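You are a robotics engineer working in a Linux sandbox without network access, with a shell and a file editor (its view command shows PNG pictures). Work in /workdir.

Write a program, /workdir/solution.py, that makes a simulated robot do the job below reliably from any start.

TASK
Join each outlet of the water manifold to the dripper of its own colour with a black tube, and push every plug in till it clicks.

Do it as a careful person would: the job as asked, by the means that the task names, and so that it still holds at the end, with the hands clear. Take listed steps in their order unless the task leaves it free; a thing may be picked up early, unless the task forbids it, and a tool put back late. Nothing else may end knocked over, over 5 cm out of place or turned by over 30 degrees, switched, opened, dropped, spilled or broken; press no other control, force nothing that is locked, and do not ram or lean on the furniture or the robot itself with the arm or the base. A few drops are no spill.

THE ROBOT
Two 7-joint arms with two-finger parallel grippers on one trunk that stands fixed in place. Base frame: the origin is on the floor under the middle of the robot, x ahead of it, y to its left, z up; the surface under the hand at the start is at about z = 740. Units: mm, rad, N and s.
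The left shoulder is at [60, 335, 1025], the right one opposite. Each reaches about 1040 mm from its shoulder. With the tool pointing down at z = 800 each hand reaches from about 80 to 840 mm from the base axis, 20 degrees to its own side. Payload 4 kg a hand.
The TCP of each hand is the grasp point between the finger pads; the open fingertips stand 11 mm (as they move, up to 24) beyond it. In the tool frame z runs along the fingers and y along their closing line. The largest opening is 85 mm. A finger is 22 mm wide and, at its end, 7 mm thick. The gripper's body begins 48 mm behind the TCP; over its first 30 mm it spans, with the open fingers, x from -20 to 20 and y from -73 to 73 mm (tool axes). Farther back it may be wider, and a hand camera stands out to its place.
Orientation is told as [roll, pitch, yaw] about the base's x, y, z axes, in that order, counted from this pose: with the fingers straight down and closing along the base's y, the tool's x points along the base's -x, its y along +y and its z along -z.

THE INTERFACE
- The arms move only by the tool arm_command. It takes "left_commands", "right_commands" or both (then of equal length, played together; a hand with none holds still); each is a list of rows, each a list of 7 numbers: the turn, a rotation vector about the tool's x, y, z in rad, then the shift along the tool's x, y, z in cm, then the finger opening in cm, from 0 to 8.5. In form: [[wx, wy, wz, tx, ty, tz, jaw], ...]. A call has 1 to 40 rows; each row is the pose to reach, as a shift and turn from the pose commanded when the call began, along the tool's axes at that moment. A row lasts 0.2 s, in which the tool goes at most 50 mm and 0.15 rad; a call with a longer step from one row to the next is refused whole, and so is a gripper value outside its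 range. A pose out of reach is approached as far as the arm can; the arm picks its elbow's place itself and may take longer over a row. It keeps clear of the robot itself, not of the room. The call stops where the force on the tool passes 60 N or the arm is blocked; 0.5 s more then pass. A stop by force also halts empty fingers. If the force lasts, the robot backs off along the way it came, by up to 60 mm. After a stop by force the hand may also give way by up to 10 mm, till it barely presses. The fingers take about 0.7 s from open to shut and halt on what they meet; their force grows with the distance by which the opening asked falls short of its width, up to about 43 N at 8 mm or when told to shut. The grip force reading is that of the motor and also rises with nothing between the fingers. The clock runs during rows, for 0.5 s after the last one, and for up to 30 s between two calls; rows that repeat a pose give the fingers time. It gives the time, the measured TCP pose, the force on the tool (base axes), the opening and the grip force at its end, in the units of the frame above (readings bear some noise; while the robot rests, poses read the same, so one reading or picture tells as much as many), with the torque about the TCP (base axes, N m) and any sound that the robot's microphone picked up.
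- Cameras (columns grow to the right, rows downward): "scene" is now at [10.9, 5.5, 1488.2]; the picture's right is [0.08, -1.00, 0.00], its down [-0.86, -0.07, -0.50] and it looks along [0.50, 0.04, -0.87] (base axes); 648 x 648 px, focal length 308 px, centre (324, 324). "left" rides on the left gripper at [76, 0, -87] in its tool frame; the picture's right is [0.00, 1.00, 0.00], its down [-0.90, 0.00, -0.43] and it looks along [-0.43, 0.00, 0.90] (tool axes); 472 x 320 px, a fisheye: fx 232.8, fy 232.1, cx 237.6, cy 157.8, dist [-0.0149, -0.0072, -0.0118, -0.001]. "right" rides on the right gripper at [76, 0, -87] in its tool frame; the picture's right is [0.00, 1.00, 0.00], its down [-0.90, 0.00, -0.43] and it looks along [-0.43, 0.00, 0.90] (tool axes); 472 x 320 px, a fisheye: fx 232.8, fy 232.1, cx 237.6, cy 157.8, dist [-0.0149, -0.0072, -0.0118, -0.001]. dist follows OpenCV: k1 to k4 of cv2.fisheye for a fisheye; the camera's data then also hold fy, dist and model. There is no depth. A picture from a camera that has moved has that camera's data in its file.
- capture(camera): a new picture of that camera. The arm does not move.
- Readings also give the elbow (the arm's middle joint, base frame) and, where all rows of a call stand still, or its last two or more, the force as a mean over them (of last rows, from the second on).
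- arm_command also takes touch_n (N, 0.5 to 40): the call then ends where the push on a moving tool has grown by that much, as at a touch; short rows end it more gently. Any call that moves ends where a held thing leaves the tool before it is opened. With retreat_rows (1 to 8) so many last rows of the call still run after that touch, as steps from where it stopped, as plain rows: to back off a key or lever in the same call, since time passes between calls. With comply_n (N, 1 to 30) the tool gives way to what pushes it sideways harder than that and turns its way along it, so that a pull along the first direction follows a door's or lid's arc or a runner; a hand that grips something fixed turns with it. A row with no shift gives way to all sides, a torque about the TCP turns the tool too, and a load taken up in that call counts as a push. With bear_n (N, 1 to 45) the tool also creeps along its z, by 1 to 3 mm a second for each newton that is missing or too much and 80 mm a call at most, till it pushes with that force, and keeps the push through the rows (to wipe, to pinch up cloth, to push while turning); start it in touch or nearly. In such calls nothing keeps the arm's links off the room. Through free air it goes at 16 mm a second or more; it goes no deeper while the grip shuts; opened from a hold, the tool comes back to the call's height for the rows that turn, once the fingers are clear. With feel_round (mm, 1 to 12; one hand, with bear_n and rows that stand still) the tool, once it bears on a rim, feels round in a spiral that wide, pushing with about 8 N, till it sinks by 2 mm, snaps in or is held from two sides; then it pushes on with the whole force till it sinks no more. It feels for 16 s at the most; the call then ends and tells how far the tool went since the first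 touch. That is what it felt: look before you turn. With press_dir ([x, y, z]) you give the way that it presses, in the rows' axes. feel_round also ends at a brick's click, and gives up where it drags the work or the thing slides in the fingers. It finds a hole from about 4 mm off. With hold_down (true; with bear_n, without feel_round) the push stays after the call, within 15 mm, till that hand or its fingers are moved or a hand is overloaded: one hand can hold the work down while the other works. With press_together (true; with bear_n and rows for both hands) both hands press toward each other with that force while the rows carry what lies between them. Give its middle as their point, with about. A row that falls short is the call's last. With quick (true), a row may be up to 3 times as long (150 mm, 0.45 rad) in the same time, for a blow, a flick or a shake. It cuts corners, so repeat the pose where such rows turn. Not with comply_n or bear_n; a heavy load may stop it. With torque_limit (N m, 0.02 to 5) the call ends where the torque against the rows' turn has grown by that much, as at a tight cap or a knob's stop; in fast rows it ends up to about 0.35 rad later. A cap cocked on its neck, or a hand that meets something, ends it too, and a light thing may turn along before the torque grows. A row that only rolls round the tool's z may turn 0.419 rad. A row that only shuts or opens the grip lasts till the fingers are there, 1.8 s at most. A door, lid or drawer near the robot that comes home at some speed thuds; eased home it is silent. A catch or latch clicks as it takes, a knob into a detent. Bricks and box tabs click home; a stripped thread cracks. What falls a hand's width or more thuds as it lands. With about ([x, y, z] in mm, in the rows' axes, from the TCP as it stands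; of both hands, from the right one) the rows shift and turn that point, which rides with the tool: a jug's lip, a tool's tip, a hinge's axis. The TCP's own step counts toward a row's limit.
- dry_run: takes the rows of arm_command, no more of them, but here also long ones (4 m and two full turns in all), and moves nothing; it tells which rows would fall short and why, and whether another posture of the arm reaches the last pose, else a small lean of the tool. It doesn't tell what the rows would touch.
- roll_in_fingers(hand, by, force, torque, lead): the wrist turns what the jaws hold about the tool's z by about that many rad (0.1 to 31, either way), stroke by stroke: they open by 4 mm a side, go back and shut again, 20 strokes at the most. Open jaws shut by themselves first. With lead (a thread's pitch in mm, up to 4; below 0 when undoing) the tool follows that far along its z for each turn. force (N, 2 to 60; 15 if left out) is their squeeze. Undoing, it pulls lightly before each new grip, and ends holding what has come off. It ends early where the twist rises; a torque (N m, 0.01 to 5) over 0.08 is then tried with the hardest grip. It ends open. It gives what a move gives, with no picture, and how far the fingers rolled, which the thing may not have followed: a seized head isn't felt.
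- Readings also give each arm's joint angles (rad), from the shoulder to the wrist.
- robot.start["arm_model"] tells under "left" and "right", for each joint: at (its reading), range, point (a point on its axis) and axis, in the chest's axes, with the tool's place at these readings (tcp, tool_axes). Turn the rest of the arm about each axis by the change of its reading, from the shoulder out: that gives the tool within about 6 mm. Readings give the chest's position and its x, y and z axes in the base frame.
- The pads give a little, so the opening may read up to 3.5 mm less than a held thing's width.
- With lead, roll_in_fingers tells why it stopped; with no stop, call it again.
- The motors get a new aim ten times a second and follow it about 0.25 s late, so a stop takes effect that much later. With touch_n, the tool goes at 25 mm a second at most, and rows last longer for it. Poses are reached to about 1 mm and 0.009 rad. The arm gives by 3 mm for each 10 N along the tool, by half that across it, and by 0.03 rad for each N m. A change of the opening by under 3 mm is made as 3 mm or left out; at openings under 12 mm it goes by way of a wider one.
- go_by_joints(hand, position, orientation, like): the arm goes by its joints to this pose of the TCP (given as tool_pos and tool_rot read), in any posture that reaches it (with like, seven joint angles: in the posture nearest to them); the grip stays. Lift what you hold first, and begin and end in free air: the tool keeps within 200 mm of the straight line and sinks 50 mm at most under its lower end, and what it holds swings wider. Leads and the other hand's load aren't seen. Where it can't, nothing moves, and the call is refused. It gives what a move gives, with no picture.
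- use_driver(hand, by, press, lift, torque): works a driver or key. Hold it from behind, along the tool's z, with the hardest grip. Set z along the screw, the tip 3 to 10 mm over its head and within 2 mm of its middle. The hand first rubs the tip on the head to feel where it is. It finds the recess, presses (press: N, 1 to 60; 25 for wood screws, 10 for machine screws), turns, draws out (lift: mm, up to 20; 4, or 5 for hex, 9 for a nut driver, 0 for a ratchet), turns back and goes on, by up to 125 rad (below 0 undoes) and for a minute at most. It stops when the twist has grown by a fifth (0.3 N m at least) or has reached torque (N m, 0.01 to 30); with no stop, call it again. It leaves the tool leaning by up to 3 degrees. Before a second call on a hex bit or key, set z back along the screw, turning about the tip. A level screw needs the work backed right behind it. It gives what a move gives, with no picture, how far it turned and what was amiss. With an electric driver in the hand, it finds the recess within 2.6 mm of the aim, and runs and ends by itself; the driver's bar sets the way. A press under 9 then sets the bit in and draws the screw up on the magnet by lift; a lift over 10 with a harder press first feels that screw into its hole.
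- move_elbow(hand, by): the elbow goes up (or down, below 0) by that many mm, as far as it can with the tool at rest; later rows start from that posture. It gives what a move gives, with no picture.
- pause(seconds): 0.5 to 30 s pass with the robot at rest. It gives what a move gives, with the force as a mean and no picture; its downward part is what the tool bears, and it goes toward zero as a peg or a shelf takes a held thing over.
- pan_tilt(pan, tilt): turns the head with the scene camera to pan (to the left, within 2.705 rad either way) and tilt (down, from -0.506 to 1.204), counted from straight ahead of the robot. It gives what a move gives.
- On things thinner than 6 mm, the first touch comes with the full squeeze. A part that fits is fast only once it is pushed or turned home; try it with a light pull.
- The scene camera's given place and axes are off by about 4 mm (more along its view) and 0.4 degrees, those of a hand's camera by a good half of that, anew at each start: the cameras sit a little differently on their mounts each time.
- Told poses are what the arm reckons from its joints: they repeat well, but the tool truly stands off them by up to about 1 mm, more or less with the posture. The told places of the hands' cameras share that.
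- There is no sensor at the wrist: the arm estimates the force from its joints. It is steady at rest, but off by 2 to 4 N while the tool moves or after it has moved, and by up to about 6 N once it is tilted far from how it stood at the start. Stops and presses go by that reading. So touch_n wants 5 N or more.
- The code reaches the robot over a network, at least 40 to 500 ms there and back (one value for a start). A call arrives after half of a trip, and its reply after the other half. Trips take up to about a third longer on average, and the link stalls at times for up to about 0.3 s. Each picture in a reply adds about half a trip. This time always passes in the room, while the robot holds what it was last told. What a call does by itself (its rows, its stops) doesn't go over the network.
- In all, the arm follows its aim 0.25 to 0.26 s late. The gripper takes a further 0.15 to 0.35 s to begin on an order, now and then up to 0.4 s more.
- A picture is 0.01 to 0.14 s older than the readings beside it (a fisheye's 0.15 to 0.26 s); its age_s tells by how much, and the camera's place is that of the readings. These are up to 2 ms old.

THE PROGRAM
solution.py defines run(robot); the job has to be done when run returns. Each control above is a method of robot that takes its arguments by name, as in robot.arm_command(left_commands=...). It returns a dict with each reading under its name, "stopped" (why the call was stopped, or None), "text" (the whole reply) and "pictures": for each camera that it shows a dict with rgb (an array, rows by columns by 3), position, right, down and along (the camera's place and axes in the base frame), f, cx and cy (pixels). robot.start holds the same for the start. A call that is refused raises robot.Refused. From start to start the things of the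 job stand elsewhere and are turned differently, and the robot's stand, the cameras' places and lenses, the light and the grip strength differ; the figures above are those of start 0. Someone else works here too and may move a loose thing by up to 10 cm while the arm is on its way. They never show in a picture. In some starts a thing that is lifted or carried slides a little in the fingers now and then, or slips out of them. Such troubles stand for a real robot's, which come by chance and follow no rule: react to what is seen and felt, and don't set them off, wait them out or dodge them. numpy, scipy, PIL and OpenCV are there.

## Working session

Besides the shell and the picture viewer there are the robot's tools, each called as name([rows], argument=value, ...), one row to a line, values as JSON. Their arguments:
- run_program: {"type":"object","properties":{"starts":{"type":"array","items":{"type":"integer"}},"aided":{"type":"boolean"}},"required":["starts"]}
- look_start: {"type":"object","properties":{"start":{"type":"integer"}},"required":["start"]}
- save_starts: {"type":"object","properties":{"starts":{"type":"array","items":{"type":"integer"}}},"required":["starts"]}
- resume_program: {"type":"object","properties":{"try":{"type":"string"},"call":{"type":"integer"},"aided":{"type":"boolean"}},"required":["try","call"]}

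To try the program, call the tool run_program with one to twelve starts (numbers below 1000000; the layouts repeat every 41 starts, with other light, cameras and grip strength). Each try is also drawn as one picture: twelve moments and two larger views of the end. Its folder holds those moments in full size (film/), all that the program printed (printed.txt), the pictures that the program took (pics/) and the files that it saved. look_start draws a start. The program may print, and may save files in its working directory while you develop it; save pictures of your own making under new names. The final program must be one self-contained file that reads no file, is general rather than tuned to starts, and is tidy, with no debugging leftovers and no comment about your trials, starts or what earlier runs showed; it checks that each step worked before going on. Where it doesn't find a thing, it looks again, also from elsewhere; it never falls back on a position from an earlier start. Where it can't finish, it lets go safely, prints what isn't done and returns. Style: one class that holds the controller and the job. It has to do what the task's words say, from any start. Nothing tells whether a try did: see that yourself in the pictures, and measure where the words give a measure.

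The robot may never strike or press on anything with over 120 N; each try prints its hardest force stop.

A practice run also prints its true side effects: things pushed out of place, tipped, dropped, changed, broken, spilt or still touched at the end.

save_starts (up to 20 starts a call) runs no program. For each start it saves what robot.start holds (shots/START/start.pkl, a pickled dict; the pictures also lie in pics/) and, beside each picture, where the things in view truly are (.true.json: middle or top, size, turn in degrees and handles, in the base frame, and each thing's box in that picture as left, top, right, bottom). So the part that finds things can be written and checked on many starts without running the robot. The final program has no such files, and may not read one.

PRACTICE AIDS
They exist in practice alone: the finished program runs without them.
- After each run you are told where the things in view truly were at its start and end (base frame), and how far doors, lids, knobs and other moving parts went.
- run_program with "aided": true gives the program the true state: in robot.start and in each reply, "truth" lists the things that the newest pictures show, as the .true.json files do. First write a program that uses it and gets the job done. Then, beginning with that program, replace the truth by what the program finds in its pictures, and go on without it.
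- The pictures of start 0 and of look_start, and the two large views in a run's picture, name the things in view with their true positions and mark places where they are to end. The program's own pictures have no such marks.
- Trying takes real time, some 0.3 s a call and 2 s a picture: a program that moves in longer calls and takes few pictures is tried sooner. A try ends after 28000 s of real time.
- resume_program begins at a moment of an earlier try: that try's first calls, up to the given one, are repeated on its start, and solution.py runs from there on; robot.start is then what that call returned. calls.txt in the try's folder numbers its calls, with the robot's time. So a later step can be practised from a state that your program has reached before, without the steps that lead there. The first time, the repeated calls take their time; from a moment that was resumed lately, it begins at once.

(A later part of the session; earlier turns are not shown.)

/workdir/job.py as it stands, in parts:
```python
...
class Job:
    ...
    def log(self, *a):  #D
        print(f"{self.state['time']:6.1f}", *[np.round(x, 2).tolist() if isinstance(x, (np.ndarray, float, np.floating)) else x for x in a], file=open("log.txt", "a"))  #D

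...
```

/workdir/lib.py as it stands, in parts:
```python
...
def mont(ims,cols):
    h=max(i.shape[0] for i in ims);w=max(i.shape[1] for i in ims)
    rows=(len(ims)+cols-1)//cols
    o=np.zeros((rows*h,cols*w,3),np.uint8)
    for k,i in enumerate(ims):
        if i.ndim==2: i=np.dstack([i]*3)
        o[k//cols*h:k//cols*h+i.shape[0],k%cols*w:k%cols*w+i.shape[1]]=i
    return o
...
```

run_program(starts=[0,1,2,3,4,5,23,24])

```text
start 0: the program ran to its end; ended at 787 s after 359 calls; force stops 0; side effects: none; picture: runs/019_start0/film.png
truly, at the start (base frame, mm): drip tube middle [572.0, 233.0, 743.0]; tube plug middle [489.0, 284.0, 747.0], turned -114.0 degrees; tube plug middle [472.0, 246.0, 747.0], turned -114.0 degrees; drip tube middle [452.0, 159.0, 743.0]; tube plug middle [357.0, 204.0, 747.0], turned -104.0 degrees; tube plug middle [347.0, 163.0, 747.0], turned -104.0 degrees; drip tube middle [557.0, 89.0, 774.0]; tube plug middle [464.0, 65.0, 747.0], turned -68.0 degrees; tube plug middle [479.0, 27.0, 747.0], turned -68.0 degrees; drip tube middle [501.0, -2.0, 743.0]; tube plug middle [399.0, -28.0, 747.0], turned -64.0 degrees; tube plug middle [417.0, -65.0, 747.0], turned -64.0 degrees; drip tube middle [540.0, -223.0, 743.0]; tube plug middle [450.0, -168.0, 747.0], turned -110.0 degrees; tube plug middle [436.0, -207.0, 747.0], turned -110.0 degrees; drip tube middle [455.0, -240.0, 750.0]
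truly, at the end (base frame, mm): drip tube middle [496.0, -64.0, 786.0]; tube plug middle [545.0, 33.0, 774.0], turned 90.0 degrees; tube plug middle [615.0, -119.0, 844.0], turned 90.0 degrees; drip tube middle [489.0, -185.0, 796.0]; tube plug middle [615.0, -195.0, 844.0], turned 90.0 degrees; tube plug middle [545.0, -119.0, 774.0], turned 90.0 degrees; drip tube middle [517.0, 182.0, 777.0]; tube plug middle [615.0, 185.0, 844.0], turned 90.0 degrees; tube plug middle [545.0, 109.0, 774.0], turned 88.0 degrees; drip tube middle [500.0, 47.0, 780.0]; tube plug middle [615.0, 109.0, 844.0], turned 90.0 degrees; tube plug middle [544.0, -43.0, 773.0], turned 89.0 degrees; drip tube middle [494.0, -97.0, 787.0]; tube plug middle [544.0, -195.0, 774.0], turned 88.0 degrees; tube plug middle [615.0, -43.0, 844.0], turned 90.0 degrees; drip tube middle [489.0, 91.0, 799.0]
time 786.3 seated 12

start 1: the program ran to its end; ended at 1343 s after 652 calls; force stops 0; side effects: none; picture: runs/019_start1/film.png
truly, at the start (base frame, mm): drip tube middle [551.0, 325.0, 743.0]; tube plug middle [453.0, 287.0, 747.0], turned -57.0 degrees; tube plug middle [475.0, 252.0, 747.0], turned -58.0 degrees; drip tube middle [563.0, 223.0, 743.0]; tube plug middle [462.0, 194.0, 747.0], turned -62.0 degrees; tube plug middle [481.0, 157.0, 747.0], turned -62.0 degrees; drip tube middle [655.0, 23.0, 743.0]; tube plug middle [552.0, 42.0, 747.0], turned -89.0 degrees; tube plug middle [553.0, 0.0, 747.0], turned -89.0 degrees; drip tube middle [618.0, -62.0, 743.0]; tube plug middle [515.0, -39.0, 747.0], turned -91.0 degrees; tube plug middle [515.0, -81.0, 747.0], turned -91.0 degrees; drip tube middle [530.0, -183.0, 743.0]; tube plug middle [448.0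, -111.0, 747.0], turned -121.0 degrees; tube plug middle [433.0, -150.0, 747.0], turned -122.0 degrees; drip tube middle [527.0, -299.0, 745.0]
truly, at the end (base frame, mm): drip tube middle [592.0, -64.0, 794.0]; tube plug middle [715.0, -119.0, 844.0], turned 90.0 degrees; tube plug middle [645.0, 33.0, 774.0], turned 90.0 degrees; drip tube middle [588.0, -186.0, 796.0]; tube plug middle [714.0, -195.0, 843.0], turned 89.0 degrees; tube plug middle [644.0, -119.0, 774.0], turned 91.0 degrees; drip tube middle [599.0, 47.0, 783.0]; tube plug middle [715.0, 109.0, 844.0], turned 90.0 degrees; tube plug middle [644.0, -43.0, 773.0], turned 89.0 degrees; drip tube middle [603.0, 174.0, 779.0]; tube plug middle [715.0, 185.0, 844.0], turned 90.0 degrees; tube plug middle [645.0, 109.0, 774.0], turned 89.0 degrees; drip tube middle [593.0, -99.0, 788.0]; tube plug middle [645.0, -195.0, 774.0], turned 89.0 degrees; tube plug middle [715.0, -43.0, 844.0], turned 89.0 degrees; drip tube middle [593.0, 105.0, 810.0]
time 1342.5 seated 12

start 2: the program ran to its end; ended at 1039 s after 445 calls; force stops 0; side effects: none; picture: runs/019_start2/film.png
truly, at the start (base frame, mm): drip tube middle [591.0, 404.0, 743.0]; tube plug middle [488.0, 386.0, 747.0], turned -69.0 degrees; tube plug middle [503.0, 347.0, 747.0], turned -69.0 degrees; drip tube middle [539.0, 202.0, 743.0]; tube plug middle [448.0, 255.0, 747.0], turned -108.0 degrees; tube plug middle [435.0, 215.0, 747.0], turned -108.0 degrees; drip tube middle [600.0, 159.0, 776.0]; tube plug middle [515.0, 156.0, 747.0], turned -74.0 degrees; tube plug middle [526.0, 116.0, 747.0], turned -74.0 degrees; drip tube middle [521.0, 105.0, 743.0]; tube plug middle [419.0, 78.0, 747.0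], turned -63.0 degrees; tube plug middle [438.0, 40.0, 747.0], turned -63.0 degrees; drip tube middle [579.0, -60.0, 747.0]; tube plug middle [493.0, -52.0, 747.0], turned -76.0 degrees; tube plug middle [503.0, -93.0, 747.0], turned -76.0 degrees; drip tube middle [555.0, -227.0, 743.0]
truly, at the end (base frame, mm): drip tube middle [545.0, -6.0, 791.0]; tube plug middle [665.0, 57.0, 843.0], turned 89.0 degrees; tube plug middle [595.0, -95.0, 774.0], turned 90.0 degrees; drip tube middle [538.0, 275.0, 799.0]; tube plug middle [595.0, 209.0, 774.0], turned 89.0 degrees; tube plug middle [665.0, 285.0, 844.0], turned 90.0 degrees; drip tube middle [562.0, 186.0, 805.0]; tube plug middle [595.0, 285.0, 774.0], turned 91.0 degrees; tube plug middle [665.0, 133.0, 843.0], turned 91.0 degrees; drip tube middle [547.0, 34.0, 784.0]; tube plug middle [665.0, -19.0, 844.0], turned 90.0 degrees; tube plug middle [595.0, 133.0, 774.0], turned 91.0 degrees; drip tube middle [542.0, -73.0, 798.0]; tube plug middle [665.0, -95.0, 844.0], turned 90.0 degrees; tube plug middle [595.0, -19.0, 774.0], turned 91.0 degrees; drip tube middle [548.0, 146.0, 785.0]
time 1038.9 seated 12

start 3: the program ran to its end; ended at 2971 s after 1222 calls; force stops 0; side effects: none; picture: runs/019_start3/film.png
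truly, at the start (base frame, mm): drip tube middle [677.0, 328.0, 743.0]; tube plug middle [574.0, 351.0, 747.0], turned -91.0 degrees; tube plug middle [574.0, 309.0, 747.0], turned -91.0 degrees; drip tube middle [539.0, 253.0, 743.0]; tube plug middle [435.0, 236.0, 747.0], turned -69.0 degrees; tube plug middle [450.0, 197.0, 747.0], turned -69.0 degrees; drip tube middle [639.0, 91.0, 743.0]; tube plug middle [536.0, 115.0, 747.0], turned -91.0 degrees; tube plug middle [535.0, 73.0, 747.0], turned -91.0 degrees; drip tube middle [623.0, -25.0, 743.0]; tube plug middle [532.0, 28.0, 747.0], turned -109.0 degrees; tube plug middle [519.0, -11.0, 747.0], turned -109.0 degrees; drip tube middle [605.0, -112.0, 757.0]; tube plug middle [560.0, -85.0, 747.0], turned -94.0 degrees; tube plug middle [557.0, -126.0, 747.0], turned -93.0 degrees; drip tube middle [618.0, -177.0, 743.0]
truly, at the end (base frame, mm): drip tube middle [594.0, 93.0, 793.0]; tube plug middle [715.0, 159.0, 844.0], turned 90.0 degrees; tube plug middle [645.0, 7.0, 774.0], turned 90.0 degrees; drip tube middle [589.0, 224.0, 798.0]; tube plug middle [645.0, 159.0, 774.0], turned 90.0 degrees; tube plug middle [716.0, 235.0, 844.0], turned 90.0 degrees; drip tube middle [597.0, 159.0, 790.0]; tube plug middle [645.0, 235.0, 774.0], turned 89.0 degrees; tube plug middle [715.0, 83.0, 844.0], turned 90.0 degrees; drip tube middle [598.0, 0.0, 786.0]; tube plug middle [645.0, 83.0, 774.0], turned 90.0 degrees; tube plug middle [715.0, -69.0, 844.0], turned 90.0 degrees; drip tube middle [494.0, -101.0, 765.0]; tube plug middle [493.0, -152.0, 751.0], turned 163.0 degrees; tube plug middle [452.0, -127.0, 751.0], turned 151.0 degrees; drip tube middle [639.0, -249.0, 743.0]
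Not done: outlet 5 isn't joined to dripper 6, counted from the left.
Not done: outlet 6 isn't joined to dripper 4, counted from the left.
time 2971.2 seated 8

start 4: the program ran to its end; ended at 4704 s after 2122 calls; force stops 0; side effects: none; picture: runs/019_start4/film.png
truly, at the start (base frame, mm): drip tube middle [482.0, 276.0, 743.0]; tube plug middle [377.0, 289.0, 747.0], turned -85.0 degrees; tube plug middle [380.0, 247.0, 747.0], turned -86.0 degrees; drip tube middle [548.0, 19.0, 757.0]; tube plug middle [476.0, -7.0, 747.0], turned -93.0 degrees; tube plug middle [474.0, -49.0, 747.0], turned -93.0 degrees; drip tube middle [441.0, 33.0, 743.0]; tube plug middle [339.0, 60.0, 747.0], turned -93.0 degrees; tube plug middle [336.0, 18.0, 747.0], turned -93.0 degrees; drip tube middle [557.0, -76.0, 743.0]; tube plug middle [456.0, -104.0, 747.0], turned -62.0 degrees; tube plug middle [476.0, -147.0, 747.0], turned -59.0 degrees; drip tube middle [431.0, -154.0, 743.0]; tube plug middle [328.0, -132.0, 747.0], turned -90.0 degrees; tube plug middle [327.0, -174.0, 747.0], turned -91.0 degrees; drip tube middle [548.0, -467.0, 743.0]
truly, at the end (base frame, mm): drip tube middle [492.0, -148.0, 791.0]; tube plug middle [545.0, -245.0, 774.0], turned 89.0 degrees; tube plug middle [615.0, -93.0, 844.0], turned 90.0 degrees; drip tube middle [530.0, -8.0, 784.0]; tube plug middle [614.0, 59.0, 843.0], turned 91.0 degrees; tube plug middle [545.0, -93.0, 774.0], turned 90.0 degrees; drip tube middle [438.0, 32.0, 743.0]; tube plug middle [339.0, 63.0, 747.0], turned -94.0 degrees; tube plug middle [336.0, 45.0, 747.0], turned -111.0 degrees; drip tube middle [485.0, 114.0, 804.0]; tube plug middle [545.0, 59.0, 774.0], turned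 90.0 degrees; tube plug middle [615.0, 135.0, 844.0], turned 90.0 degrees; drip tube middle [376.0, -58.0, 744.0]; tube plug middle [377.0, 45.0, 752.0], turned -155.0 degrees; tube plug middle [316.0, 36.0, 747.0], turned -160.0 degrees; drip tube middle [488.0, -234.0, 798.0]
Not done: outlet 3 isn't joined to dripper 5, counted from the left.
Not done: outlet 1 isn't joined to dripper 3, counted from the left.
time 4703.2 seated 8

start 5: the program ran to its end; ended at 2293 s after 1192 calls; force stops 0; side effects: none; picture: runs/019_start5/film.png
truly, at the start (base frame, mm): drip tube middle [519.0, 215.0, 743.0]; tube plug middle [416.0, 234.0, 747.0], turned -91.0 degrees; tube plug middle [415.0, 201.0, 747.0], turned -91.0 degrees; drip tube middle [441.0, 131.0, 743.0]; tube plug middle [345.0, 88.0, 747.0], turned -53.0 degrees; tube plug middle [370.0, 54.0, 747.0], turned -54.0 degrees; drip tube middle [556.0, -87.0, 743.0]; tube plug middle [460.0, -43.0, 747.0], turned -103.0 degrees; tube plug middle [451.0, -84.0, 747.0], turned -103.0 degrees; drip tube middle [474.0, -158.0, 745.0]; tube plug middle [373.0, -128.0, 747.0], turned -96.0 degrees; tube plug middle [370.0, -168.0, 747.0], turned -95.0 degrees; drip tube middle [453.0, -209.0, 745.0]; tube plug middle [353.0, -235.0, 748.0], turned -66.0 degrees; tube plug middle [360.0, -255.0, 747.0], turned -73.0 degrees; drip tube middle [528.0, -387.0, 743.0]
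truly, at the end (base frame, mm): drip tube middle [487.0, -268.0, 802.0]; tube plug middle [545.0, -219.0, 774.0], turned 90.0 degrees; tube plug middle [615.0, -295.0, 844.0], turned 90.0 degrees; drip tube middle [491.0, -47.0, 792.0]; tube plug middle [545.0, -143.0, 774.0], turned 90.0 degrees; tube plug middle [614.0, 9.0, 844.0], turned 91.0 degrees; drip tube middle [489.0, 75.0, 794.0]; tube plug middle [544.0, 9.0, 773.0], turned 89.0 degrees; tube plug middle [615.0, 85.0, 844.0], turned 90.0 degrees; drip tube middle [499.0, -215.0, 784.0]; tube plug middle [615.0, -143.0, 844.0], turned 90.0 degrees; tube plug middle [545.0, -295.0, 774.0], turned 90.0 degrees; drip tube middle [335.0, -121.0, 745.0]; tube plug middle [344.0, -225.0, 747.0], turned 179.0 degrees; tube plug middle [361.0, -216.0, 749.0], turned -160.0 degrees; drip tube middle [491.0, -163.0, 795.0]
Not done: outlet 1 isn't joined to dripper 3, counted from the left.
time 2292.7 seated 10

start 23: the program ran to its end; ended at 1847 s after 756 calls; force stops 0; side effects: none; picture: runs/019_start23/film.png
truly, at the start (base frame, mm): drip tube middle [504.0, 282.0, 743.0]; tube plug middle [418.0, 343.0, 747.0], turned -114.0 degrees; tube plug middle [401.0, 305.0, 747.0], turned -114.0 degrees; drip tube middle [483.0, 169.0, 764.0]; tube plug middle [422.0, 181.0, 747.0], turned -84.0 degrees; tube plug middle [426.0, 140.0, 747.0], turned -84.0 degrees; drip tube middle [452.0, 32.0, 743.0]; tube plug middle [349.0, 54.0, 747.0], turned -90.0 degrees; tube plug middle [349.0, 12.0, 747.0], turned -90.0 degrees; drip tube middle [521.0, -39.0, 743.0]; tube plug middle [419.0, -49.0, 747.0], turned -63.0 degrees; tube plug middle [439.0, -86.0, 747.0], turned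 -63.0 degrees; drip tube middle [421.0, -180.0, 743.0]; tube plug middle [341.0, -111.0, 747.0], turned -119.0 degrees; tube plug middle [321.0, -148.0, 747.0], turned -120.0 degrees; drip tube middle [377.0, -313.0, 743.0]
truly, at the end (base frame, mm): drip tube middle [442.0, -64.0, 794.0]; tube plug middle [565.0, -119.0, 844.0], turned 90.0 degrees; tube plug middle [495.0, 33.0, 774.0], turned 91.0 degrees; drip tube middle [460.0, -88.0, 793.0]; tube plug middle [565.0, -43.0, 844.0], turned -91.0 degrees; tube plug middle [495.0, -195.0, 774.0], turned 90.0 degrees; drip tube middle [438.0, -184.0, 802.0]; tube plug middle [565.0, -195.0, 844.0], turned 90.0 degrees; tube plug middle [495.0, -119.0, 774.0], turned 90.0 degrees; drip tube middle [455.0, 64.0, 780.0]; tube plug middle [494.0, -42.0, 774.0], turned 88.0 degrees; tube plug middle [565.0, 109.0, 844.0], turned 91.0 degrees; drip tube middle [440.0, 176.0, 794.0]; tube plug middle [495.0, 109.0, 774.0], turned 90.0 degrees; tube plug middle [565.0, 185.0, 844.0], turned 90.0 degrees; drip tube middle [447.0, 98.0, 784.0]
time 1846.3 seated 12

start 24: the program ran to its end; ended at 2166 s after 929 calls; force stops 0; side effects: none; picture: runs/019_start24/film.png
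truly, at the start (base frame, mm): drip tube middle [397.0, 356.0, 743.0]; tube plug middle [292.0, 363.0, 747.0], turned -82.0 degrees; tube plug middle [297.0, 321.0, 747.0], turned -82.0 degrees; drip tube middle [453.0, 161.0, 743.0]; tube plug middle [363.0, 215.0, 747.0], turned -109.0 degrees; tube plug middle [349.0, 176.0, 747.0], turned -109.0 degrees; drip tube middle [495.0, 90.0, 743.0]; tube plug middle [395.0, 122.0, 747.0], turned -96.0 degrees; tube plug middle [391.0, 80.0, 747.0], turned -96.0 degrees; drip tube middle [411.0, -15.0, 743.0]; tube plug middle [328.0, 50.0, 747.0], turned -117.0 degrees; tube plug middle [309.0, 13.0, 747.0], turned -117.0 degrees; drip tube middle [497.0, -99.0, 743.0]; tube plug middle [399.0, -60.0, 747.0], turned -100.0 degrees; tube plug middle [393.0, -98.0, 747.0], turned -103.0 degrees; drip tube middle [388.0, -233.0, 743.0]
truly, at the end (base frame, mm): drip tube middle [442.0, 103.0, 794.0]; tube plug middle [495.0, 7.0, 774.0], turned 90.0 degrees; tube plug middle [565.0, 159.0, 844.0], turned 90.0 degrees; drip tube middle [446.0, 0.0, 789.0]; tube plug middle [495.0, 83.0, 774.0], turned 90.0 degrees; tube plug middle [565.0, -69.0, 844.0], turned 91.0 degrees; drip tube middle [435.0, -129.0, 812.0]; tube plug middle [564.0, -145.0, 844.0], turned 90.0 degrees; tube plug middle [495.0, -69.0, 774.0], turned 90.0 degrees; drip tube middle [442.0, 139.0, 792.0]; tube plug middle [564.0, 83.0, 844.0], turned 90.0 degrees; tube plug middle [495.0, 235.0, 774.0], turned 90.0 degrees; drip tube middle [431.0, -124.0, 746.0]; tube plug middle [566.0, -107.0, 747.0], turned 141.0 degrees; tube plug middle [347.0, 2.0, 750.0], turned -124.0 degrees; drip tube middle [438.0, 224.0, 798.0]
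Not done: outlet 6 isn't joined to dripper 4, counted from the left.
time 2166.3 seated 10
```

```bash
cd /workdir && cat > lg.sh <<'E'
#!/bin/bash
# usage: lg.sh run t0 t1  : compact log
awk -v a=${2:-0} -v b=${3:-99999} '$1+0>=a && $1+0<=b' runs/$1/log.txt | grep -v -E "heard snap| home | open " | sed -E 's/\[-?[0-9.]+(, -?[0-9.]+){6}\]$//; s/stopped in row ([0-9]+) \((left|right) hand\): the force on the tool changed by.{0,12}/touch@\1/; s/, /,/g' | cut -c1-${4:-170}
E
chmod +x lg.sh; ./lg.sh 019_start1 | grep -v -E " push | state " | head -150
```

```text
  15.0 place [654.68,-5.16,0.0] 44 [8,9,9,8,5,5]
  15.0 edge 380.68 pairs [[(1,0),(0,1)],[(1,1),(0,3)],[(1,3),(0,5)],[(0,4),(1,5)],[(0,2),(1,4)],[(0,0),(1,2)]]
  22.1 survey [(475,251,3.3),(515,-81,1.2),(482,156,3.3),(449,-112,3.3),(433,-151,3.3),(515,-40,1.2),(462,193,3.4),(447,-236,7.5),(552,-1,1.3),(435,-261,5.9),(453,287,3.7
  36.1 pick right [514.68,-81.46,3.13] [[-1.44,0.35,0.0]]
  40.7   grasp [0.66,-0.13,1.0,0.0,0.0,0.0] 14.8 [-1.2,0.1,1.2]
  65.5 spot [455.68,10.0] 77.2 curl -30.0
  79.7 landed [([430.75,4.91,2.1],0.0,0.4)]
  86.2 pick left [430.75,4.91,2.1] [[-0.63,1.25,0.01]]
  90.6   grasp [-0.18,0.14,0.3,0.0,0.0,-0.0] 15.1 [0.7,-1.5,2.0]
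  97.2   short left [486.26,113.01,920.02,0.0,0.0,1.57] [-1.46,-26.71,0.28,-0.0,0.0,-0.0] touch@18 [-0.6,-4.6,0.8] 
  97.2   taut True 376.8 [-0.6,-4.6,0.8] [1.5,3.7,-0.3]
  98.6 line up right (0,1) [620.49,104.91,794.11,0.2,0.0,0.0]
 118.0 line up left (1,0) [691.34,184.85,863.8,0.0,0.0,0.0]
 135.5 survey [(475,251,3.4),(482,156,3.3),(448,-111,3.2),(433,-150,3.3),(462,193,3.4),(552,-1,0.2),(447,-235,7.4),(435,-261,5.6),(453,287,3.7),(552,41,0.4)]
 149.3 pick right [552.32,-1.17,3.16] [[-1.0,1.0,-0.02]]
 153.7   grasp [-0.02,-0.33,0.5,-0.0,0.0,0.0] 14.8 [2.2,-1.3,1.3]
 180.6 spot [495.68,0.0] 80.22 curl -30.0
 194.9 landed [([470.79,-5.64,2.1],0.0,0.4),([447.26,-232.09,2.46],79.0,2.5)]
 201.4 pick left [470.79,-5.64,2.1] [[-0.03,1.91,-0.0]]
 206.2   grasp [0.31,0.34,0.0,-0.0,0.0,0.01] 15.7 [0.9,-2.2,1.8]
 213.1   short left [525.72,99.28,919.94,0.0,0.0,1.57] [-0.72,-22.18,0.66,0.0,0.01,-0.0] touch@19 [0.5,-3.9,0.7] 
 213.1   taut True 376.6 [0.5,-3.9,0.7] [0.0,3.0,1.9]
 214.5 line up right (0,3) [621.21,-46.99,793.62,0.2,0.0,0.0]
 242.4 line up left (1,1) [691.28,108.85,863.5,0.0,0.0,0.0]
 259.7 survey [(475,251,3.4),(448,-111,3.2),(482,157,3.3),(433,-150,3.3),(447,-235,7.3),(462,194,3.4),(453,287,3.6),(435,-261,5.7)]
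 274.3 pick right [448.4,-111.02,2.6] [[-0.71,0.23,0.01]]
 279.2   grasp [0.3,-0.68,0.5,-0.01,0.0,0.0] 14.8 [0.9,-1.0,0.8]
 301.6 spot [465.68,0.0] 78.33 curl 30.0
 316.0 landed [([497.94,-6.7,1.04],0.0,0.5)]
 321.1 pick left [497.94,-6.7,1.04] [[0.42,1.37,-0.0]]
 325.3   grasp [-0.11,-0.57,0.2,0.0,-0.0,0.0] 14.8 [1.1,-1.8,4.1]
 331.7   short left [436.19,103.77,920.06,-0.0,0.0,1.57] [-0.09,-29.67,0.24,0.0,0.01,0.0] touch@17 [-0.5,-4.8,1.1] 
 331.7   taut True 375.3 [-0.5,-4.8,1.1] [0.7,2.2,-0.3]
 333.1 line up right (0,5) [620.63,-198.99,793.62,0.2,0.0,0.0]
 356.4 line up left (1,3) [690.64,-35.1,861.9,-0.44,0.0,0.0]
 373.5 survey [(476,252,3.4),(483,157,3.3),(463,194,3.4),(447,-235,7.4),(435,-261,5.9),(454,288,3.6)]
 388.1 pick left [482.87,157.2,3.63] [[-1.85,-0.67,0.02]]
 392.5   grasp [-0.2,-0.24,0.3,-0.01,0.0,0.0] 14.8 [1.3,-2.3,2.6]
 415.5 spot [465.68,0.0] 78.28 curl 30.0
 429.9 landed [([494.93,6.73,5.26],0.0,0.4)]
 435.2 pick right [494.93,6.73,5.26] [[1.02,-0.77,0.01]]
 439.9   grasp [0.69,-0.21,0.2,-0.0,0.0,0.0] 14.8 [0.5,2.3,1.0]
 446.5   short right [435.05,-99.55,920.08,0.0,0.0,-1.57] [0.25,25.05,0.22,0.0,0.0,-0.0] touch@18[2.0,2.0,1.4] 
 446.5   taut True 376.6 [2.0,2.0,1.4] [0.3,-3.8,2.1]
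 448.0 line up left (0,4) [621.5,-115.4,793.42,-0.2,0.0,0.0]
 480.5 line up right (1,5) [691.77,-195.15,863.7,0.0,0.0,0.0]
 499.0 survey [(475,251,3.4),(447,-235,7.2),(435,-261,5.2),(452,287,3.6)]
 513.9 pick left [474.95,251.49,3.72] [[0.07,0.2,-0.01]]
 518.6   grasp [0.46,-0.17,0.4,0.0,-0.01,-0.01] 14.8 [0.4,-1.6,1.7]
 540.9 spot [465.68,0.0] 78.18 curl 30.0
 555.2 landed [([492.06,5.17,5.25],0.0,0.4)]
 560.7 pick right [492.06,5.17,5.25] [[0.23,-0.15,0.01]]
 565.6   grasp [-0.0,-0.4,0.2,0.0,0.0,0.0] 15.1 [-0.2,1.1,0.7]
 572.5   short right [433.89,-100.54,920.08,-0.0,0.0,-1.57] [-0.39,22.84,1.02,0.0,0.01,0.0] touch@19[-0.5,1.3,0.2] 
 572.5   taut True 376.7 [-0.5,1.3,0.2] [0.4,-5.5,1.5]
 573.8 line up left (0,2) [620.87,36.62,793.52,-0.2,0.0,0.0]
 593.1 line up right (1,4) [691.55,-119.15,863.7,0.0,0.0,0.0]
 610.4 survey [(447,-235,7.3),(435,-261,5.4)]
 624.9 pick right [435.26,-260.69,2.9] [[-2.52,0.37,-0.05]]
 627.9   short right [437.54,-261.73,765.7,0.0,0.0,-3.43] [1.06,-0.07,12.5,-0.0,0.01,-0.0] touch@6 [-0.3,-1.1,1.9] 
 627.9   grasp [1.06,-0.07,12.5,-0.0,0.01,-0.0] 29.7 [-0.3,-1.1,1.9]
 638.1 survey [(447,-235,7.5),(435,-261,9.6)]
 652.9 pick right [446.66,-235.44,2.38] [[-0.99,0.87,0.02]]
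 655.8   short right [449.35,-237.97,765.7,0.0,0.0,-3.89] [0.95,-0.83,12.8,-0.0,0.0,0.0] touch@5 [0.0,-0.9,1.4] 
 655.8   grasp [0.95,-0.83,12.8,-0.0,0.0,0.0] 30.0 [0.0,-0.9,1.4]
 676.6 survey [(446,-235,11.5),(435,-261,9.8),(547,-126,5.1)]
 687.5 pick right [546.94,-125.67,4.9] []
 706.9 survey [(446,-235,11.4),(435,-261,9.5),(547,-126,9.2)]
 716.4 pick right [546.74,-125.92,4.91] []
 735.8 survey [(446,-235,11.5),(435,-261,9.5),(547,-126,13.0)]
 748.9 pick right [434.63,-261.08,2.91] [[-1.63,0.24,-0.05]]
 751.7   short right [437.81,-262.19,765.7,0.0,0.0,-3.42] [0.39,-0.21,12.6,0.0,0.01,-0.0] touch@5 [1.6,-3.2,2.0] 
 751.7   grasp [0.39,-0.21,12.6,0.0,0.01,-0.0] 30.5 [1.6,-3.2,2.0]
 776.6 survey [(447,-235,11.4),(435,-261,13.6),(547,-126,13.0)]
 790.2 pick right [446.57,-235.19,2.37] [[-1.39,0.63,0.01]]
 793.2   short right [448.79,-238.02,765.7,0.0,0.0,-3.9] [1.01,0.52,12.6,-0.0,0.0,-0.01] touch@5 [0.5,1.1,-0.2] 
 793.2   grasp [1.01,0.52,12.6,-0.0,0.0,-0.01] 30.0 [0.5,1.1,-0.2]
 818.9 survey [(447,-235,15.1),(434,-261,13.6),(547,-127,13.0)]
 828.6 pick right [546.73,-127.37,4.91] []
 847.9 survey [(447,-235,15.0),(434,-261,13.2),(547,-126,16.8)]
 860.8 pick right [434.24,-261.34,2.95] [[-2.27,0.44,-0.05]]
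 863.8   short right [436.82,-262.12,765.7,0.0,0.0,-3.39] [1.08,0.12,12.5,-0.01,-0.0,-0.0] touch@5 [1.5,0.0,1.9] 
 863.8   grasp [1.08,0.12,12.5,-0.01,-0.0,-0.0] 30.0 [1.5,0.0,1.9]
 888.9 survey [(447,-236,15.3),(434,-261,17.5),(547,-126,16.8)]
 902.8 pick right [446.53,-235.53,2.37] [[-1.39,0.8,0.02]]
 905.6   short right [448.77,-238.17,765.7,0.0,0.0,-3.9] [0.23,0.27,10.5,0.0,-0.0,0.0] touch@5 [0.4,-0.5,1.0] 
 905.6   grasp [0.23,0.27,10.5,0.0,-0.0,0.0] 30.0 [0.4,-0.5,1.0]
 931.4 survey [(446,-235,17.8),(433,-264,16.9),(547,-126,17.0)]
 944.6 pick right [432.79,-263.69,2.97] [[-2.05,0.27,-0.04]]
 947.5   short right [435.63,-264.46,765.7,0.0,0.0,-3.35] [-0.13,0.06,11.2,-0.0,0.0,-0.0] touch@5 [0.6,-0.4,0.5] 
 947.5   grasp [-0.13,0.06,11.2,-0.0,0.0,-0.0] 30.5 [0.6,-0.4,0.5]
 972.1 survey [(446,-235,17.7),(433,-264,20.5),(547,-127,17.1)]
 981.7 pick right [547.06,-127.01,4.91] []
1000.7 survey [(446,-235,17.5),(433,-264,21.0),(547,-127,20.9)]
1014.6 pick right [446.01,-235.43,2.35] [[-1.08,1.09,0.01]]
1017.5   short right [448.49,-237.84,765.7,0.0,0.0,-3.92] [1.01,-0.16,9.2,-0.0,0.0,0.0] touch@5 [1.2,2.1,1.3] 
1017.5   grasp [1.01,-0.16,9.2,-0.0,0.0,0.0] 29.7 [1.2,2.1,1.3]
1042.9 survey [(446,-235,21.0),(432,-266,20.3),(547,-126,21.0)]
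1055.7 pick right [431.73,-265.57,3.0] [[-1.95,0.32,-0.04]]
1058.6   short right [434.7,-266.14,765.7,0.0,0.0,-3.32] [0.4,0.44,9.8,0.0,0.01,-0.0] touch@5 [0.1,-0.6,2.5] 
1058.6   grasp [0.4,0.44,9.8,0.0,0.01,-0.0] 29.7 [0.1,-0.6,2.5]
1082.8 survey [(446,-235,20.8),(432,-266,24.5),(548,-127,20.9)]
1096.7 pick right [445.83,-234.68,2.34] [[-1.31,-0.04,0.01]]
1101.2   grasp [-0.55,-0.04,0.6,0.0,0.01,-0.0] 14.8 [0.7,-1.5,1.1]
1122.7 spot [465.68,0.0] 78.32 curl 30.0
1137.0 landed [([388.67,-12.29,1.98],90.0,2.6)]
1143.8 spot [465.68,30.0] 77.17 curl -47.01
1158.3 landed [([469.36,56.52,1.91],0.0,0.5)]
1164.9 pick left [469.36,56.52,1.91] [[-0.4,1.91,0.01]]
1169.3   grasp [-0.09,-0.84,1.1,-0.0,0.0,0.01] 14.8 [1.2,0.0,3.3]
1175.8   short left [513.5,142.65,920.01,-0.0,0.0,1.57] [-1.2,-28.45,-0.41,-0.0,0.0,0.0] touch@17 [0.0,-4.3,1.1] 
1175.8   taut True 376.3 [0.0,-4.3,1.1] [1.3,3.0,-0.4]
1177.2 line up left (0,0) [620.36,188.76,794.21,-0.2,0.0,0.0]
1212.0   feel [8.37,-0.92,-4.68] [-0.19,0.11,-0.0] [0.1,-1.4,2.6] stopped in row 2 (left hand): it sank and bears again,or is held from two sides; the commanded pose is n
1234.2 put down left [618.9,188.0,920.3,-0.19,0.18,0.0] 14.8
1253.7 spot [465.68,30.0] 77.19 curl -43.33
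1268.2 landed [([460.78,43.94,1.95],0.0,0.4)]
1274.6 pick left [460.78,43.94,1.95] [[-0.61,2.5,-0.01]]
1278.8   grasp [-0.25,-0.27,0.0,0.0,0.0,0.0] 15.7 [1.2,-1.2,2.3]
1285.5   short left [509.32,130.67,920.02,-0.0,-0.0,1.57] [-0.92,-22.97,-0.22,-0.0,0.01,-0.0] touch@19 [0.6,-4.7,2.6] 
1285.5   taut True 377.4 [0.6,-4.7,2.6] [0.0,1.7,-1.3]
1286.9 line up left (0,0) [620.96,188.54,793.13,-0.2,0.0,0.0]
1310.2 line up right (1,2) [691.53,25.33,862.58,0.4,0.0,0.0]
```

```bash
cd /workdir && for s in 3 4 5 24 23 2; do echo == $s; ./lg.sh 019_start$s 0 99999 110 | grep -E "pick|grasp|put down|unplug|feel|landed \[\]|taut False|heard" | awk '{printf "%s ", $0; if ($2!="pick") print ""}' | sed -E 's/ +/ /g' | grep -v -E "grasp \[-?[0-9.]+,-?[0-9.]+,-?[01]\.[0-9]+,[^]]*\] 1[45]" | cut -c1-150 | awk 'NR<=14'; done
```

```text
== 3
 106.5 landed [] 
 150.8 landed [] 
 175.1 landed [] 
 197.5 landed [] 
 287.0 landed [] 
 310.5 landed [] 
 333.0 landed [] 
 355.9 landed [] 
 378.5 landed [] 
 400.0 landed [] 
 443.9 landed [] 
 465.6 landed [] 
 488.1 landed [] 
 510.0 landed [] 
== 4
 243.2 landed [] 
 318.5 taut False 420.1 [-1.2,-0.4,0.5] [1.5,-1.2,1.1] 
 320.2 put down left [474.0,52.7,919.8,-0.0,-0.0,1.56] 14.8 
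 365.0 pick left [347.29,-168.42,3.64] [] 402.1 pick left [423.8,-120.93,3.08] [] 430.8 landed [] 
 529.9 feel [14.7,-0.35,6.6] [0.21,0.01,0.0] [-9.1,2.7,0.0] None 
 554.8 put down right [527.4,-99.6,920.0,0.18,0.19,-0.01] 14.8 
 594.8 pick right [465.27,139.49,4.93] [[-0.9,-2.65,-0.04]] 600.7 grasp [-0.41,0.23,2.3,-0.0,-0.0,-0.0] 14.8 [-0.1,-0.2,5.1] 
 660.6 feel [15.62,-5.48,4.49] [0.19,0.0,0.0] [-8.1,2.8,5.8] None 
 685.5 put down right [527.6,-105.4,920.1,0.19,0.18,0.01] 14.8 
 791.1 feel [6.78,-0.03,4.61] [0.02,0.04,0.01] [0.0,-1.2,-0.1] stopped in row 2 (left hand): it sank and bea 
1088.5 pick left [316.05,36.75,1.92] [[-0.35,0.62,0.03]] 1092.0 grasp [0.16,-0.12,12.2,-0.0,0.0,-0.0] 30.0 [-0.2,-1.1,1.1] 
1112.5 pick left [377.59,44.52,2.04] [] 1132.9 pick left [340.06,63.41,3.11] [[-0.68,0.49,-0.01]] 1136.6 grasp [0.02,0.2,12.5,0.0,0.0,0.01] 29.6 [-0.7
1175.8 pick left [316.23,36.28,1.93] [[-0.8,0.87,0.01]] 1179.2 grasp [-0.05,-0.7,12.3,-0.0,0.0,-0.0] 30.4 [-0.7,-0.6,0.7] 
1218.4 pick left [339.83,63.13,3.11] [] 1254.7 pick left [377.58,44.27,8.33] [] 1288.5 pick left [315.99,36.12,1.93] [[-0.38,1.24,0.01]] 1292.1 grasp 
== 5
 413.0 pick left [416.75,231.85,3.11] [[-0.56,2.13,0.01]] 417.8 grasp [0.71,0.84,2.1,0.0,0.0,0.0] 14.9 [0.4,1.2,0.8] 
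 455.2 landed [] 
 475.9 landed [] 
 696.6 pick right [346.56,-232.08,4.62] [[-0.42,-0.01,-0.0]] 699.7 grasp [0.4,0.3,12.9,0.0,0.01,-0.0] 30.5 [-0.8,0.7,0.9] 
 730.7 pick right [365.99,-223.45,5.14] [[1.17,-1.12,-0.03]] 733.5 grasp [0.79,0.07,12.6,0.0,-0.0,-0.0] 29.7 [-1.3,-0.7,1.9] 
 765.0 pick right [347.06,-231.32,4.63] [[-0.56,-0.68,0.0]] 767.9 grasp [1.11,-0.18,12.6,0.0,-0.0,0.0] 30.0 [-1.6,0.6,1.6] 
 799.4 pick right [347.17,-231.1,4.65] [[0.04,-0.58,0.02]] 802.2 grasp [0.23,0.09,12.5,0.0,0.0,0.0] 30.5 [-0.8,0.9,0.7] 
 836.4 pick right [451.94,-242.98,3.34] [] 867.9 pick right [347.29,-231.14,4.66] [[0.11,-0.09,-0.0]] 871.1 grasp [1.11,-0.65,12.5,0.0,0.0,0.0] 29.7 [
 902.4 pick right [352.84,-208.78,4.73] [] 931.3 pick right [347.35,-230.71,4.66] [[0.13,-0.17,0.01]] 934.3 grasp [1.0,-0.52,12.6,0.0,0.0,-0.0] 30.0 [
 964.4 pick right [365.29,-222.37,5.14] [[1.07,-1.3,-0.05]] 967.2 grasp [0.79,0.22,12.5,-0.0,0.0,-0.0] 30.0 [-1.4,0.0,2.6] 
 998.1 pick right [347.17,-230.72,4.66] [[0.18,-0.58,0.01]] 1000.9 grasp [1.35,0.5,12.7,0.0,0.0,-0.0] 29.7 [-2.6,-0.9,-0.6] 
1031.5 pick right [347.46,-230.42,4.66] [[0.02,0.13,-0.0]] 1034.5 grasp [1.55,0.09,12.4,0.0,0.0,-0.0] 30.5 [-1.6,-0.9,1.5] 
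1064.3 pick right [359.1,-204.63,5.27] [] 1092.9 pick right [347.37,-229.98,4.68] [[0.34,-0.43,0.01]] 1095.8 grasp [1.09,0.22,12.5,0.0,-0.0,0.0] 30.0 
1126.4 pick right [347.16,-229.74,4.67] [[0.06,-0.57,0.02]] 1129.4 grasp [-0.17,-0.29,12.7,-0.0,-0.0,-0.0] 30.0 [-1.4,0.4,1.1] 
== 24
 54.2 put down right [330.7,-99.9,1027.6,0.0,-0.01,-2.23] 14.8 
 103.1 put down right [331.9,-93.0,1029.8,0.0,-0.01,-2.27] 15.2 
 201.3 taut False 420.5 [-0.7,0.5,0.1] [-3.1,-0.2,-0.4] 
 202.9 put down right [275.8,185.1,919.5,0.0,0.0,-1.57] 14.8 
 414.3 pick left [327.68,51.33,2.96] [[-0.53,0.91,0.01]] 417.4 grasp [0.42,0.14,5.4,-0.0,0.0,0.0] 30.4 [-2.1,2.2,1.4] 
 809.2 put down right [332.8,-83.6,1028.1,-0.0,-0.01,-2.25] 15.6 
 842.3 pick right [332.0,-13.25,2.77] [[-1.1,-0.78,-0.09]] 846.9 grasp [0.31,0.03,0.8,0.01,0.0,-0.01] 16.0 [0.7,-0.9,0.5] 
 857.7 put down right [333.1,-22.7,1010.3,0.01,-0.01,-2.43] 16.0 
 890.1 pick right [356.95,-6.0,2.79] [[-1.31,-0.72,-0.12]] 894.8 grasp [0.12,-0.29,0.0,-0.0,0.01,0.0] 16.0 [-0.5,-0.1,-0.6] 
 905.7 put down right [333.8,-13.3,1001.3,0.01,-0.01,-2.51] 16.0 
 951.1 pick right [351.73,-1.54,2.78] [[-1.12,-0.34,-0.05]] 955.5 grasp [-0.3,-0.33,0.5,0.0,0.0,0.0] 16.0 [0.2,0.3,0.2] 
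 966.3 put down right [336.4,-10.0,1002.4,0.0,-0.01,-2.48] 16.0 
1025.5 put down left [332.7,-1.7,1006.0,-0.0,-0.0,2.08] 15.6 
1069.4 pick left [344.38,0.38,2.74] [[-1.49,-0.51,-0.07]] 1074.2 grasp [-0.35,0.69,0.2,-0.0,0.01,-0.0] 16.0 [-2.1,0.0,0.0] 
== 23
 194.0 landed [] 
 247.8 landed [] 
 382.4 landed [] 
 443.1 pick right [351.73,-161.78,5.24] [] 484.1 pick right [356.68,-170.69,2.97] [] 562.8 pick right [368.08,-188.43,5.84] [[0.14,-0.93,0.11]] 567.8 
 584.8 put down right [417.8,39.5,919.6,0.17,-0.01,-0.24] 14.8 
 631.5 pick right [292.32,-295.8,3.41] [[-0.29,-1.6,-0.1]] 635.0 grasp [0.57,-0.03,10.72,-0.0,0.0,-0.0] 30.0 [0.3,-0.9,0.5] 
 637.7 put down left [276.9,-51.5,797.9,0.0,0.79,1.57] 14.8 
 852.4 pick left [308.01,131.3,0.66] [[1.13,0.99,0.01]] 857.2 grasp [0.68,-0.08,0.3,0.01,0.0,0.0] 16.0 [-0.2,-0.3,-0.4] 
 906.9 feel [9.97,-1.03,3.52] [0.19,0.02,0.0] [0.3,0.1,0.2] stopped in row 2 (right hand): it sank and bears 
 931.6 put down right [470.2,-198.4,920.3,0.19,0.16,0.01] 14.4 
1013.0 feel [4.95,-0.59,2.39] [0.17,0.07,-0.01] [-0.9,-0.7,0.0] stopped in row 2 (right hand): it sank and b 
1196.7 pick right [341.77,-111.21,2.68] [[-0.15,0.06,0.02]] 1200.3 grasp [1.36,0.78,11.8,0.0,0.0,0.0] 29.6 [0.4,0.1,-0.1] 
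1343.0 pick right [323.51,-132.79,2.54] [[-0.36,-0.23,0.01]] 1346.8 grasp [0.4,-0.08,8.4,0.0,0.0,-0.0] 30.4 [-0.1,0.4,-0.3] 
1507.3 pick right [341.84,-110.22,2.66] [[-0.16,-0.32,0.0]] 1511.3 grasp [1.08,1.35,5.9,0.0,0.0,0.0] 30.0 [0.9,-0.6,-2.2] 
== 2
 600.9 feel [14.41,0.1,7.0] [0.01,0.01,-0.0] [-8.6,6.2,-1.6] None 
 625.8 unplug right (0,1) 
 639.7 heard pop 
 641.7 put down left [549.8,412.6,917.9,-0.35,0.0,0.3] 14.9 
 722.6 feel [6.65,0.6,-2.79] [0.24,0.08,-0.0] [-1.0,1.2,1.7] stopped in row 2 (right hand): it sank and bear 
```

```bash
cd /workdir && python3 - <<'P'
import glob
from lib import *
ims=[]
for s in (1,2,3,4,5,23,24):
    fs=sorted(glob.glob(f'runs/019_start{s}/pics/*scene.png'),key=lambda f:int(f.split('/')[-1].split('_')[0]))
    for f in (fs[1],fs[-1]):
        im=cv2.resize(cv2.imread(f)[170:400,140:520],None,fx=1.25,fy=1.25,interpolation=cv2.INTER_CUBIC);cv2.putText(im,f'{s}:'+f.split('/')[-1][:-4],(3,14),0,.5,(0,255,255));ims.append(im)
cv2.imwrite('v/m.png',mont(ims,4))
P
```

```text
(no output)
```

View /workdir/v/m.png

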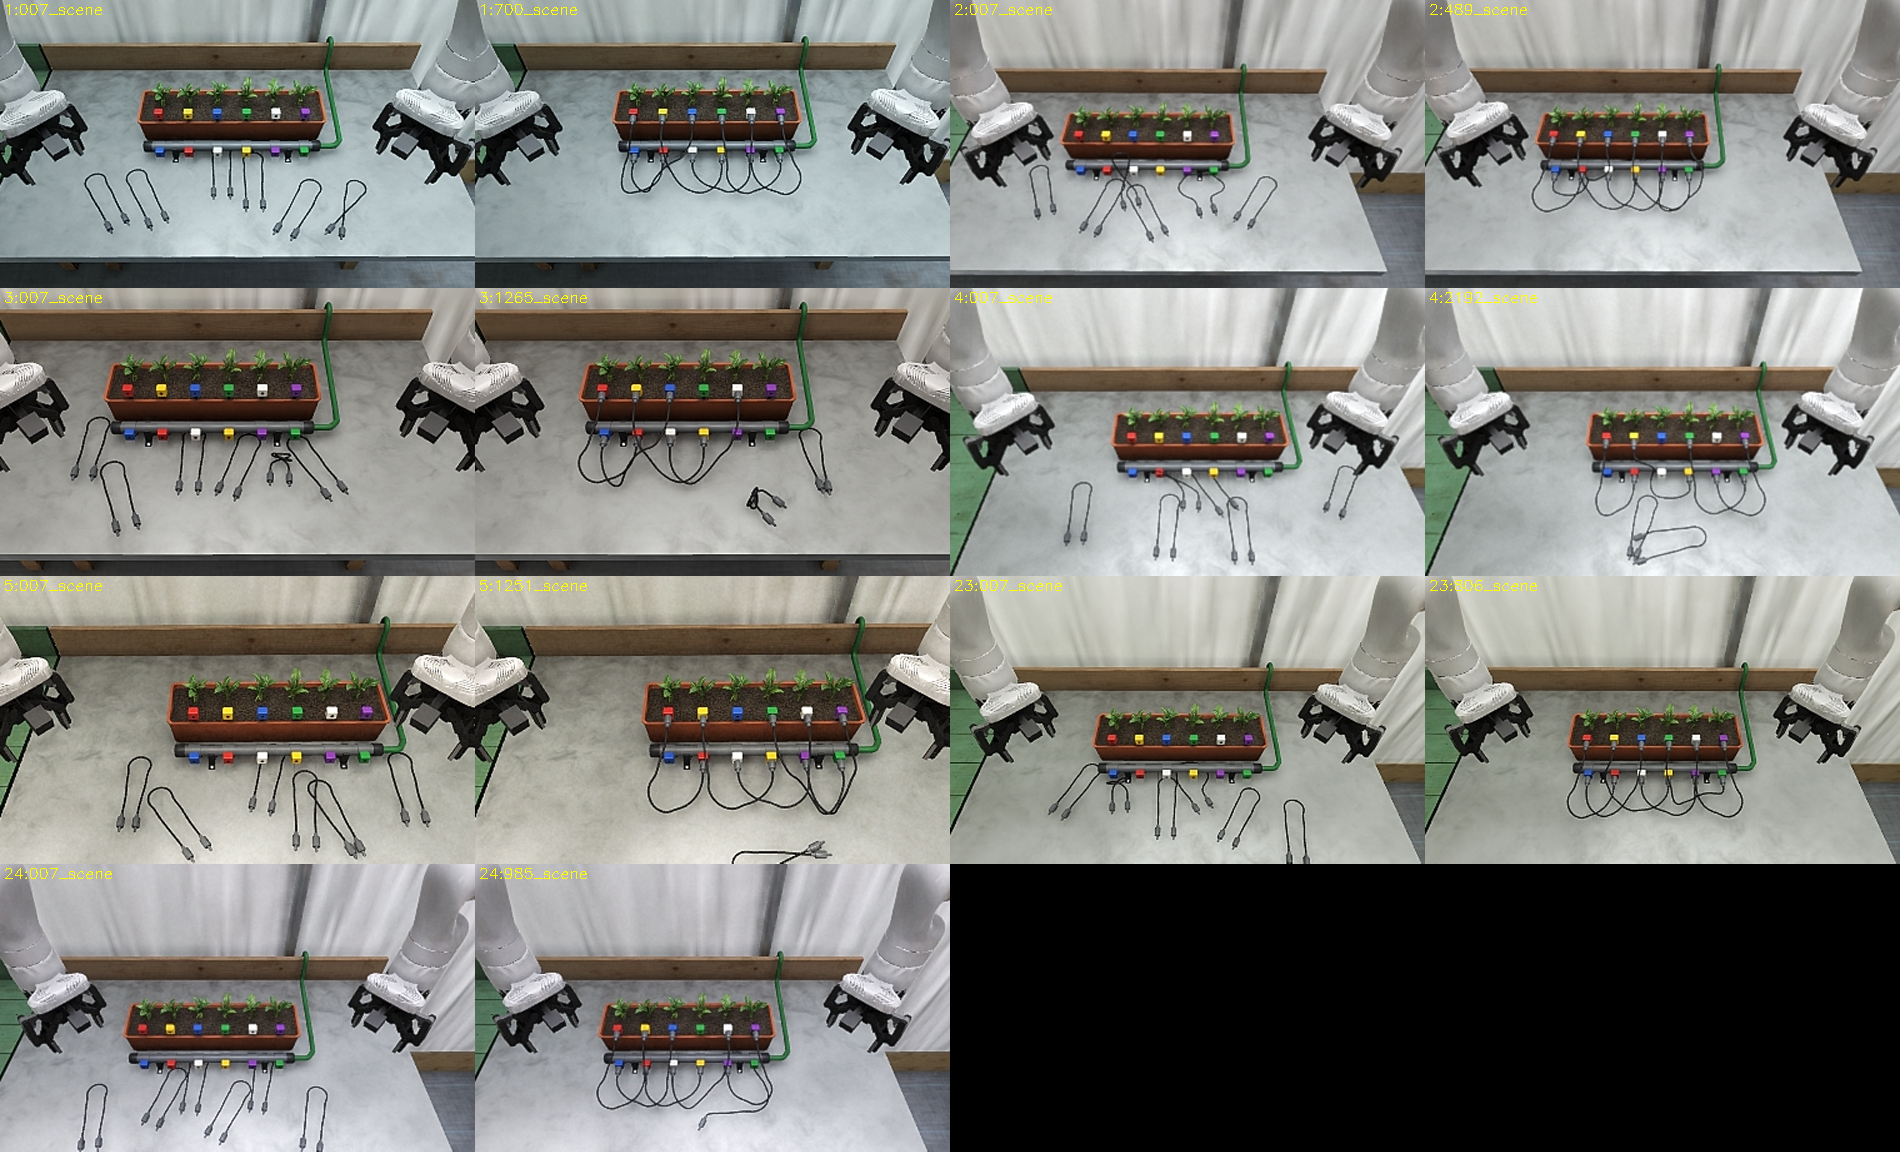

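```bash
cd /workdir && ./lg.sh 019_start24 0 210 200 | grep -v -E " push | state "; head -60 runs/019_start24/calls.txt | cut -c1-100 | sed -n 22,60p | tr '\n' ';'; ls runs/019_start24/film
```

```text
  15.2 place [504.93,45.11,0.0] 47 [8,9,9,9,6,6]
  15.2 edge 230.93 pairs [[(0,4),(1,5)],[(0,2),(1,4)],[(0,0),(1,2)],[(1,0),(0,1)],[(1,1),(0,3)],[(1,3),(0,5)]]
  22.3 survey [(394,-97,0.2),(328,50,3.2),(363,215,2.4),(349,175,2.4),(400,-60,4.8),(391,80,1.3),(295,-185,3.4),(297,320,3.6),(292,361,3.7),(284,-225,3.6),(310,12,3.4),(395,121,1.5),(326,9,5.1)]
  36.7 pick right [393.91,-97.49,2.91] [[-0.65,-0.56,-0.01]]
  41.0   grasp [0.18,0.14,0.2,-0.0,-0.0,0.0] 14.8 [-0.4,-0.1,-0.5]
  54.2   short right [330.0,-99.1,1140.0,0.0,-0.0,-1.57] [0.7,-0.8,-112.4,0.0,-0.01,-0.66] touch@12[4.6,-1.3,-6.6] 
  54.2 put down right [330.7,-99.9,1027.6,0.0,-0.01,-2.23] 14.8
  72.6 survey [(349,176,2.3),(363,215,2.4),(391,79,1.3),(295,-185,3.4),(328,51,3.3),(297,320,3.6),(284,-225,3.6),(395,121,1.5),(347,-89,0.5),(320,9,3.4),(291,362,3.8)]
  86.7 pick right [347.21,-88.52,2.76] [[-2.0,-0.09,-0.0]]
  91.2   grasp [0.05,-0.43,0.4,-0.0,-0.0,-0.0] 15.2 [0.9,0.3,0.2]
 103.1   short right [330.0,-90.9,1140.0,0.0,-0.0,-1.57] [1.9,-2.1,-110.2,0.0,-0.0,-0.7] touch@13[4.2,-0.8,-5.0] 
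 103.1 put down right [331.9,-93.0,1029.8,0.0,-0.01,-2.27] 15.2
 121.6 survey [(349,176,2.3),(363,215,2.4),(295,-185,3.4),(391,80,1.3),(328,51,3.3),(298,320,3.6),(395,122,1.5),(284,-225,3.6),(292,362,3.8),(320,9,3.4),(349,-80,4.5)]
 135.4 pick left [390.77,79.54,3.03] [[-0.34,0.19,0.01]]
 140.0   grasp [-0.5,-0.02,-0.2,0.0,0.0,-0.0] 14.8 [-2.9,-0.5,1.5]
 163.5 spot [285.93,150.0] 36.22 curl 30.0
 176.3 landed [([298.58,320.14,3.28],0.0,2.0),([363.48,214.71,2.82],0.0,1.6),([344.17,155.07,5.36],151.0,1.7)]
 185.8 pick right [363.48,214.71,2.82] [[-0.77,-0.16,-0.01]]
 190.1   grasp [0.16,-0.03,0.3,0.0,-0.0,0.0] 14.8 [0.1,0.1,-0.1]
 201.3   taut False 420.5 [-0.7,0.5,0.1] [-3.1,-0.2,-0.4]
 202.9 put down right [275.8,185.1,919.5,0.0,0.0,-1.57] 14.8
22 36.7 s capture;23 37.9 s arm_command;24 39.7 s arm_command;25 41.0 s arm_command;26 54.2 s arm_command;27 64.7 s arm_command;28 65.8 s arm_command;29 67.4 s arm_command;30 72.6 s arm_command;31 72.6 s capture;32 74.1 s capture;33 78.8 s arm_command;34 84.3 s arm_command;35 86.7 s arm_command;36 86.8 s capture;37 87.9 s arm_command;38 89.9 s arm_command;39 91.2 s arm_command;40 103.1 s arm_command;41 113.7 s arm_command;42 114.9 s arm_command;43 116.4 s arm_command;44 121.6 s arm_command;45 121.7 s capture;46 123.1 s capture;47 127.9 s arm_command;48 133.9 s arm_command;49 135.4 s arm_command;50 135.5 s capture;51 136.6 s arm_command;52 138.6 s arm_command;53 140.0 s arm_command;54 157.2 s arm_command;55 159.9 s arm_command;56 163.5 s arm_command;57 163.6 s capture;58 167.4 s arm_command;59 172.4 s arm_command;60 174.2 s arm_command;00_0s.png
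01_54s.png
02_176s.png
03_265s.png
04_440s.png
05_625s.png
06_761s.png
07_954s.png
08_1323s.png
09_1632s.png
10_2127s.png
11_2166s.png
```

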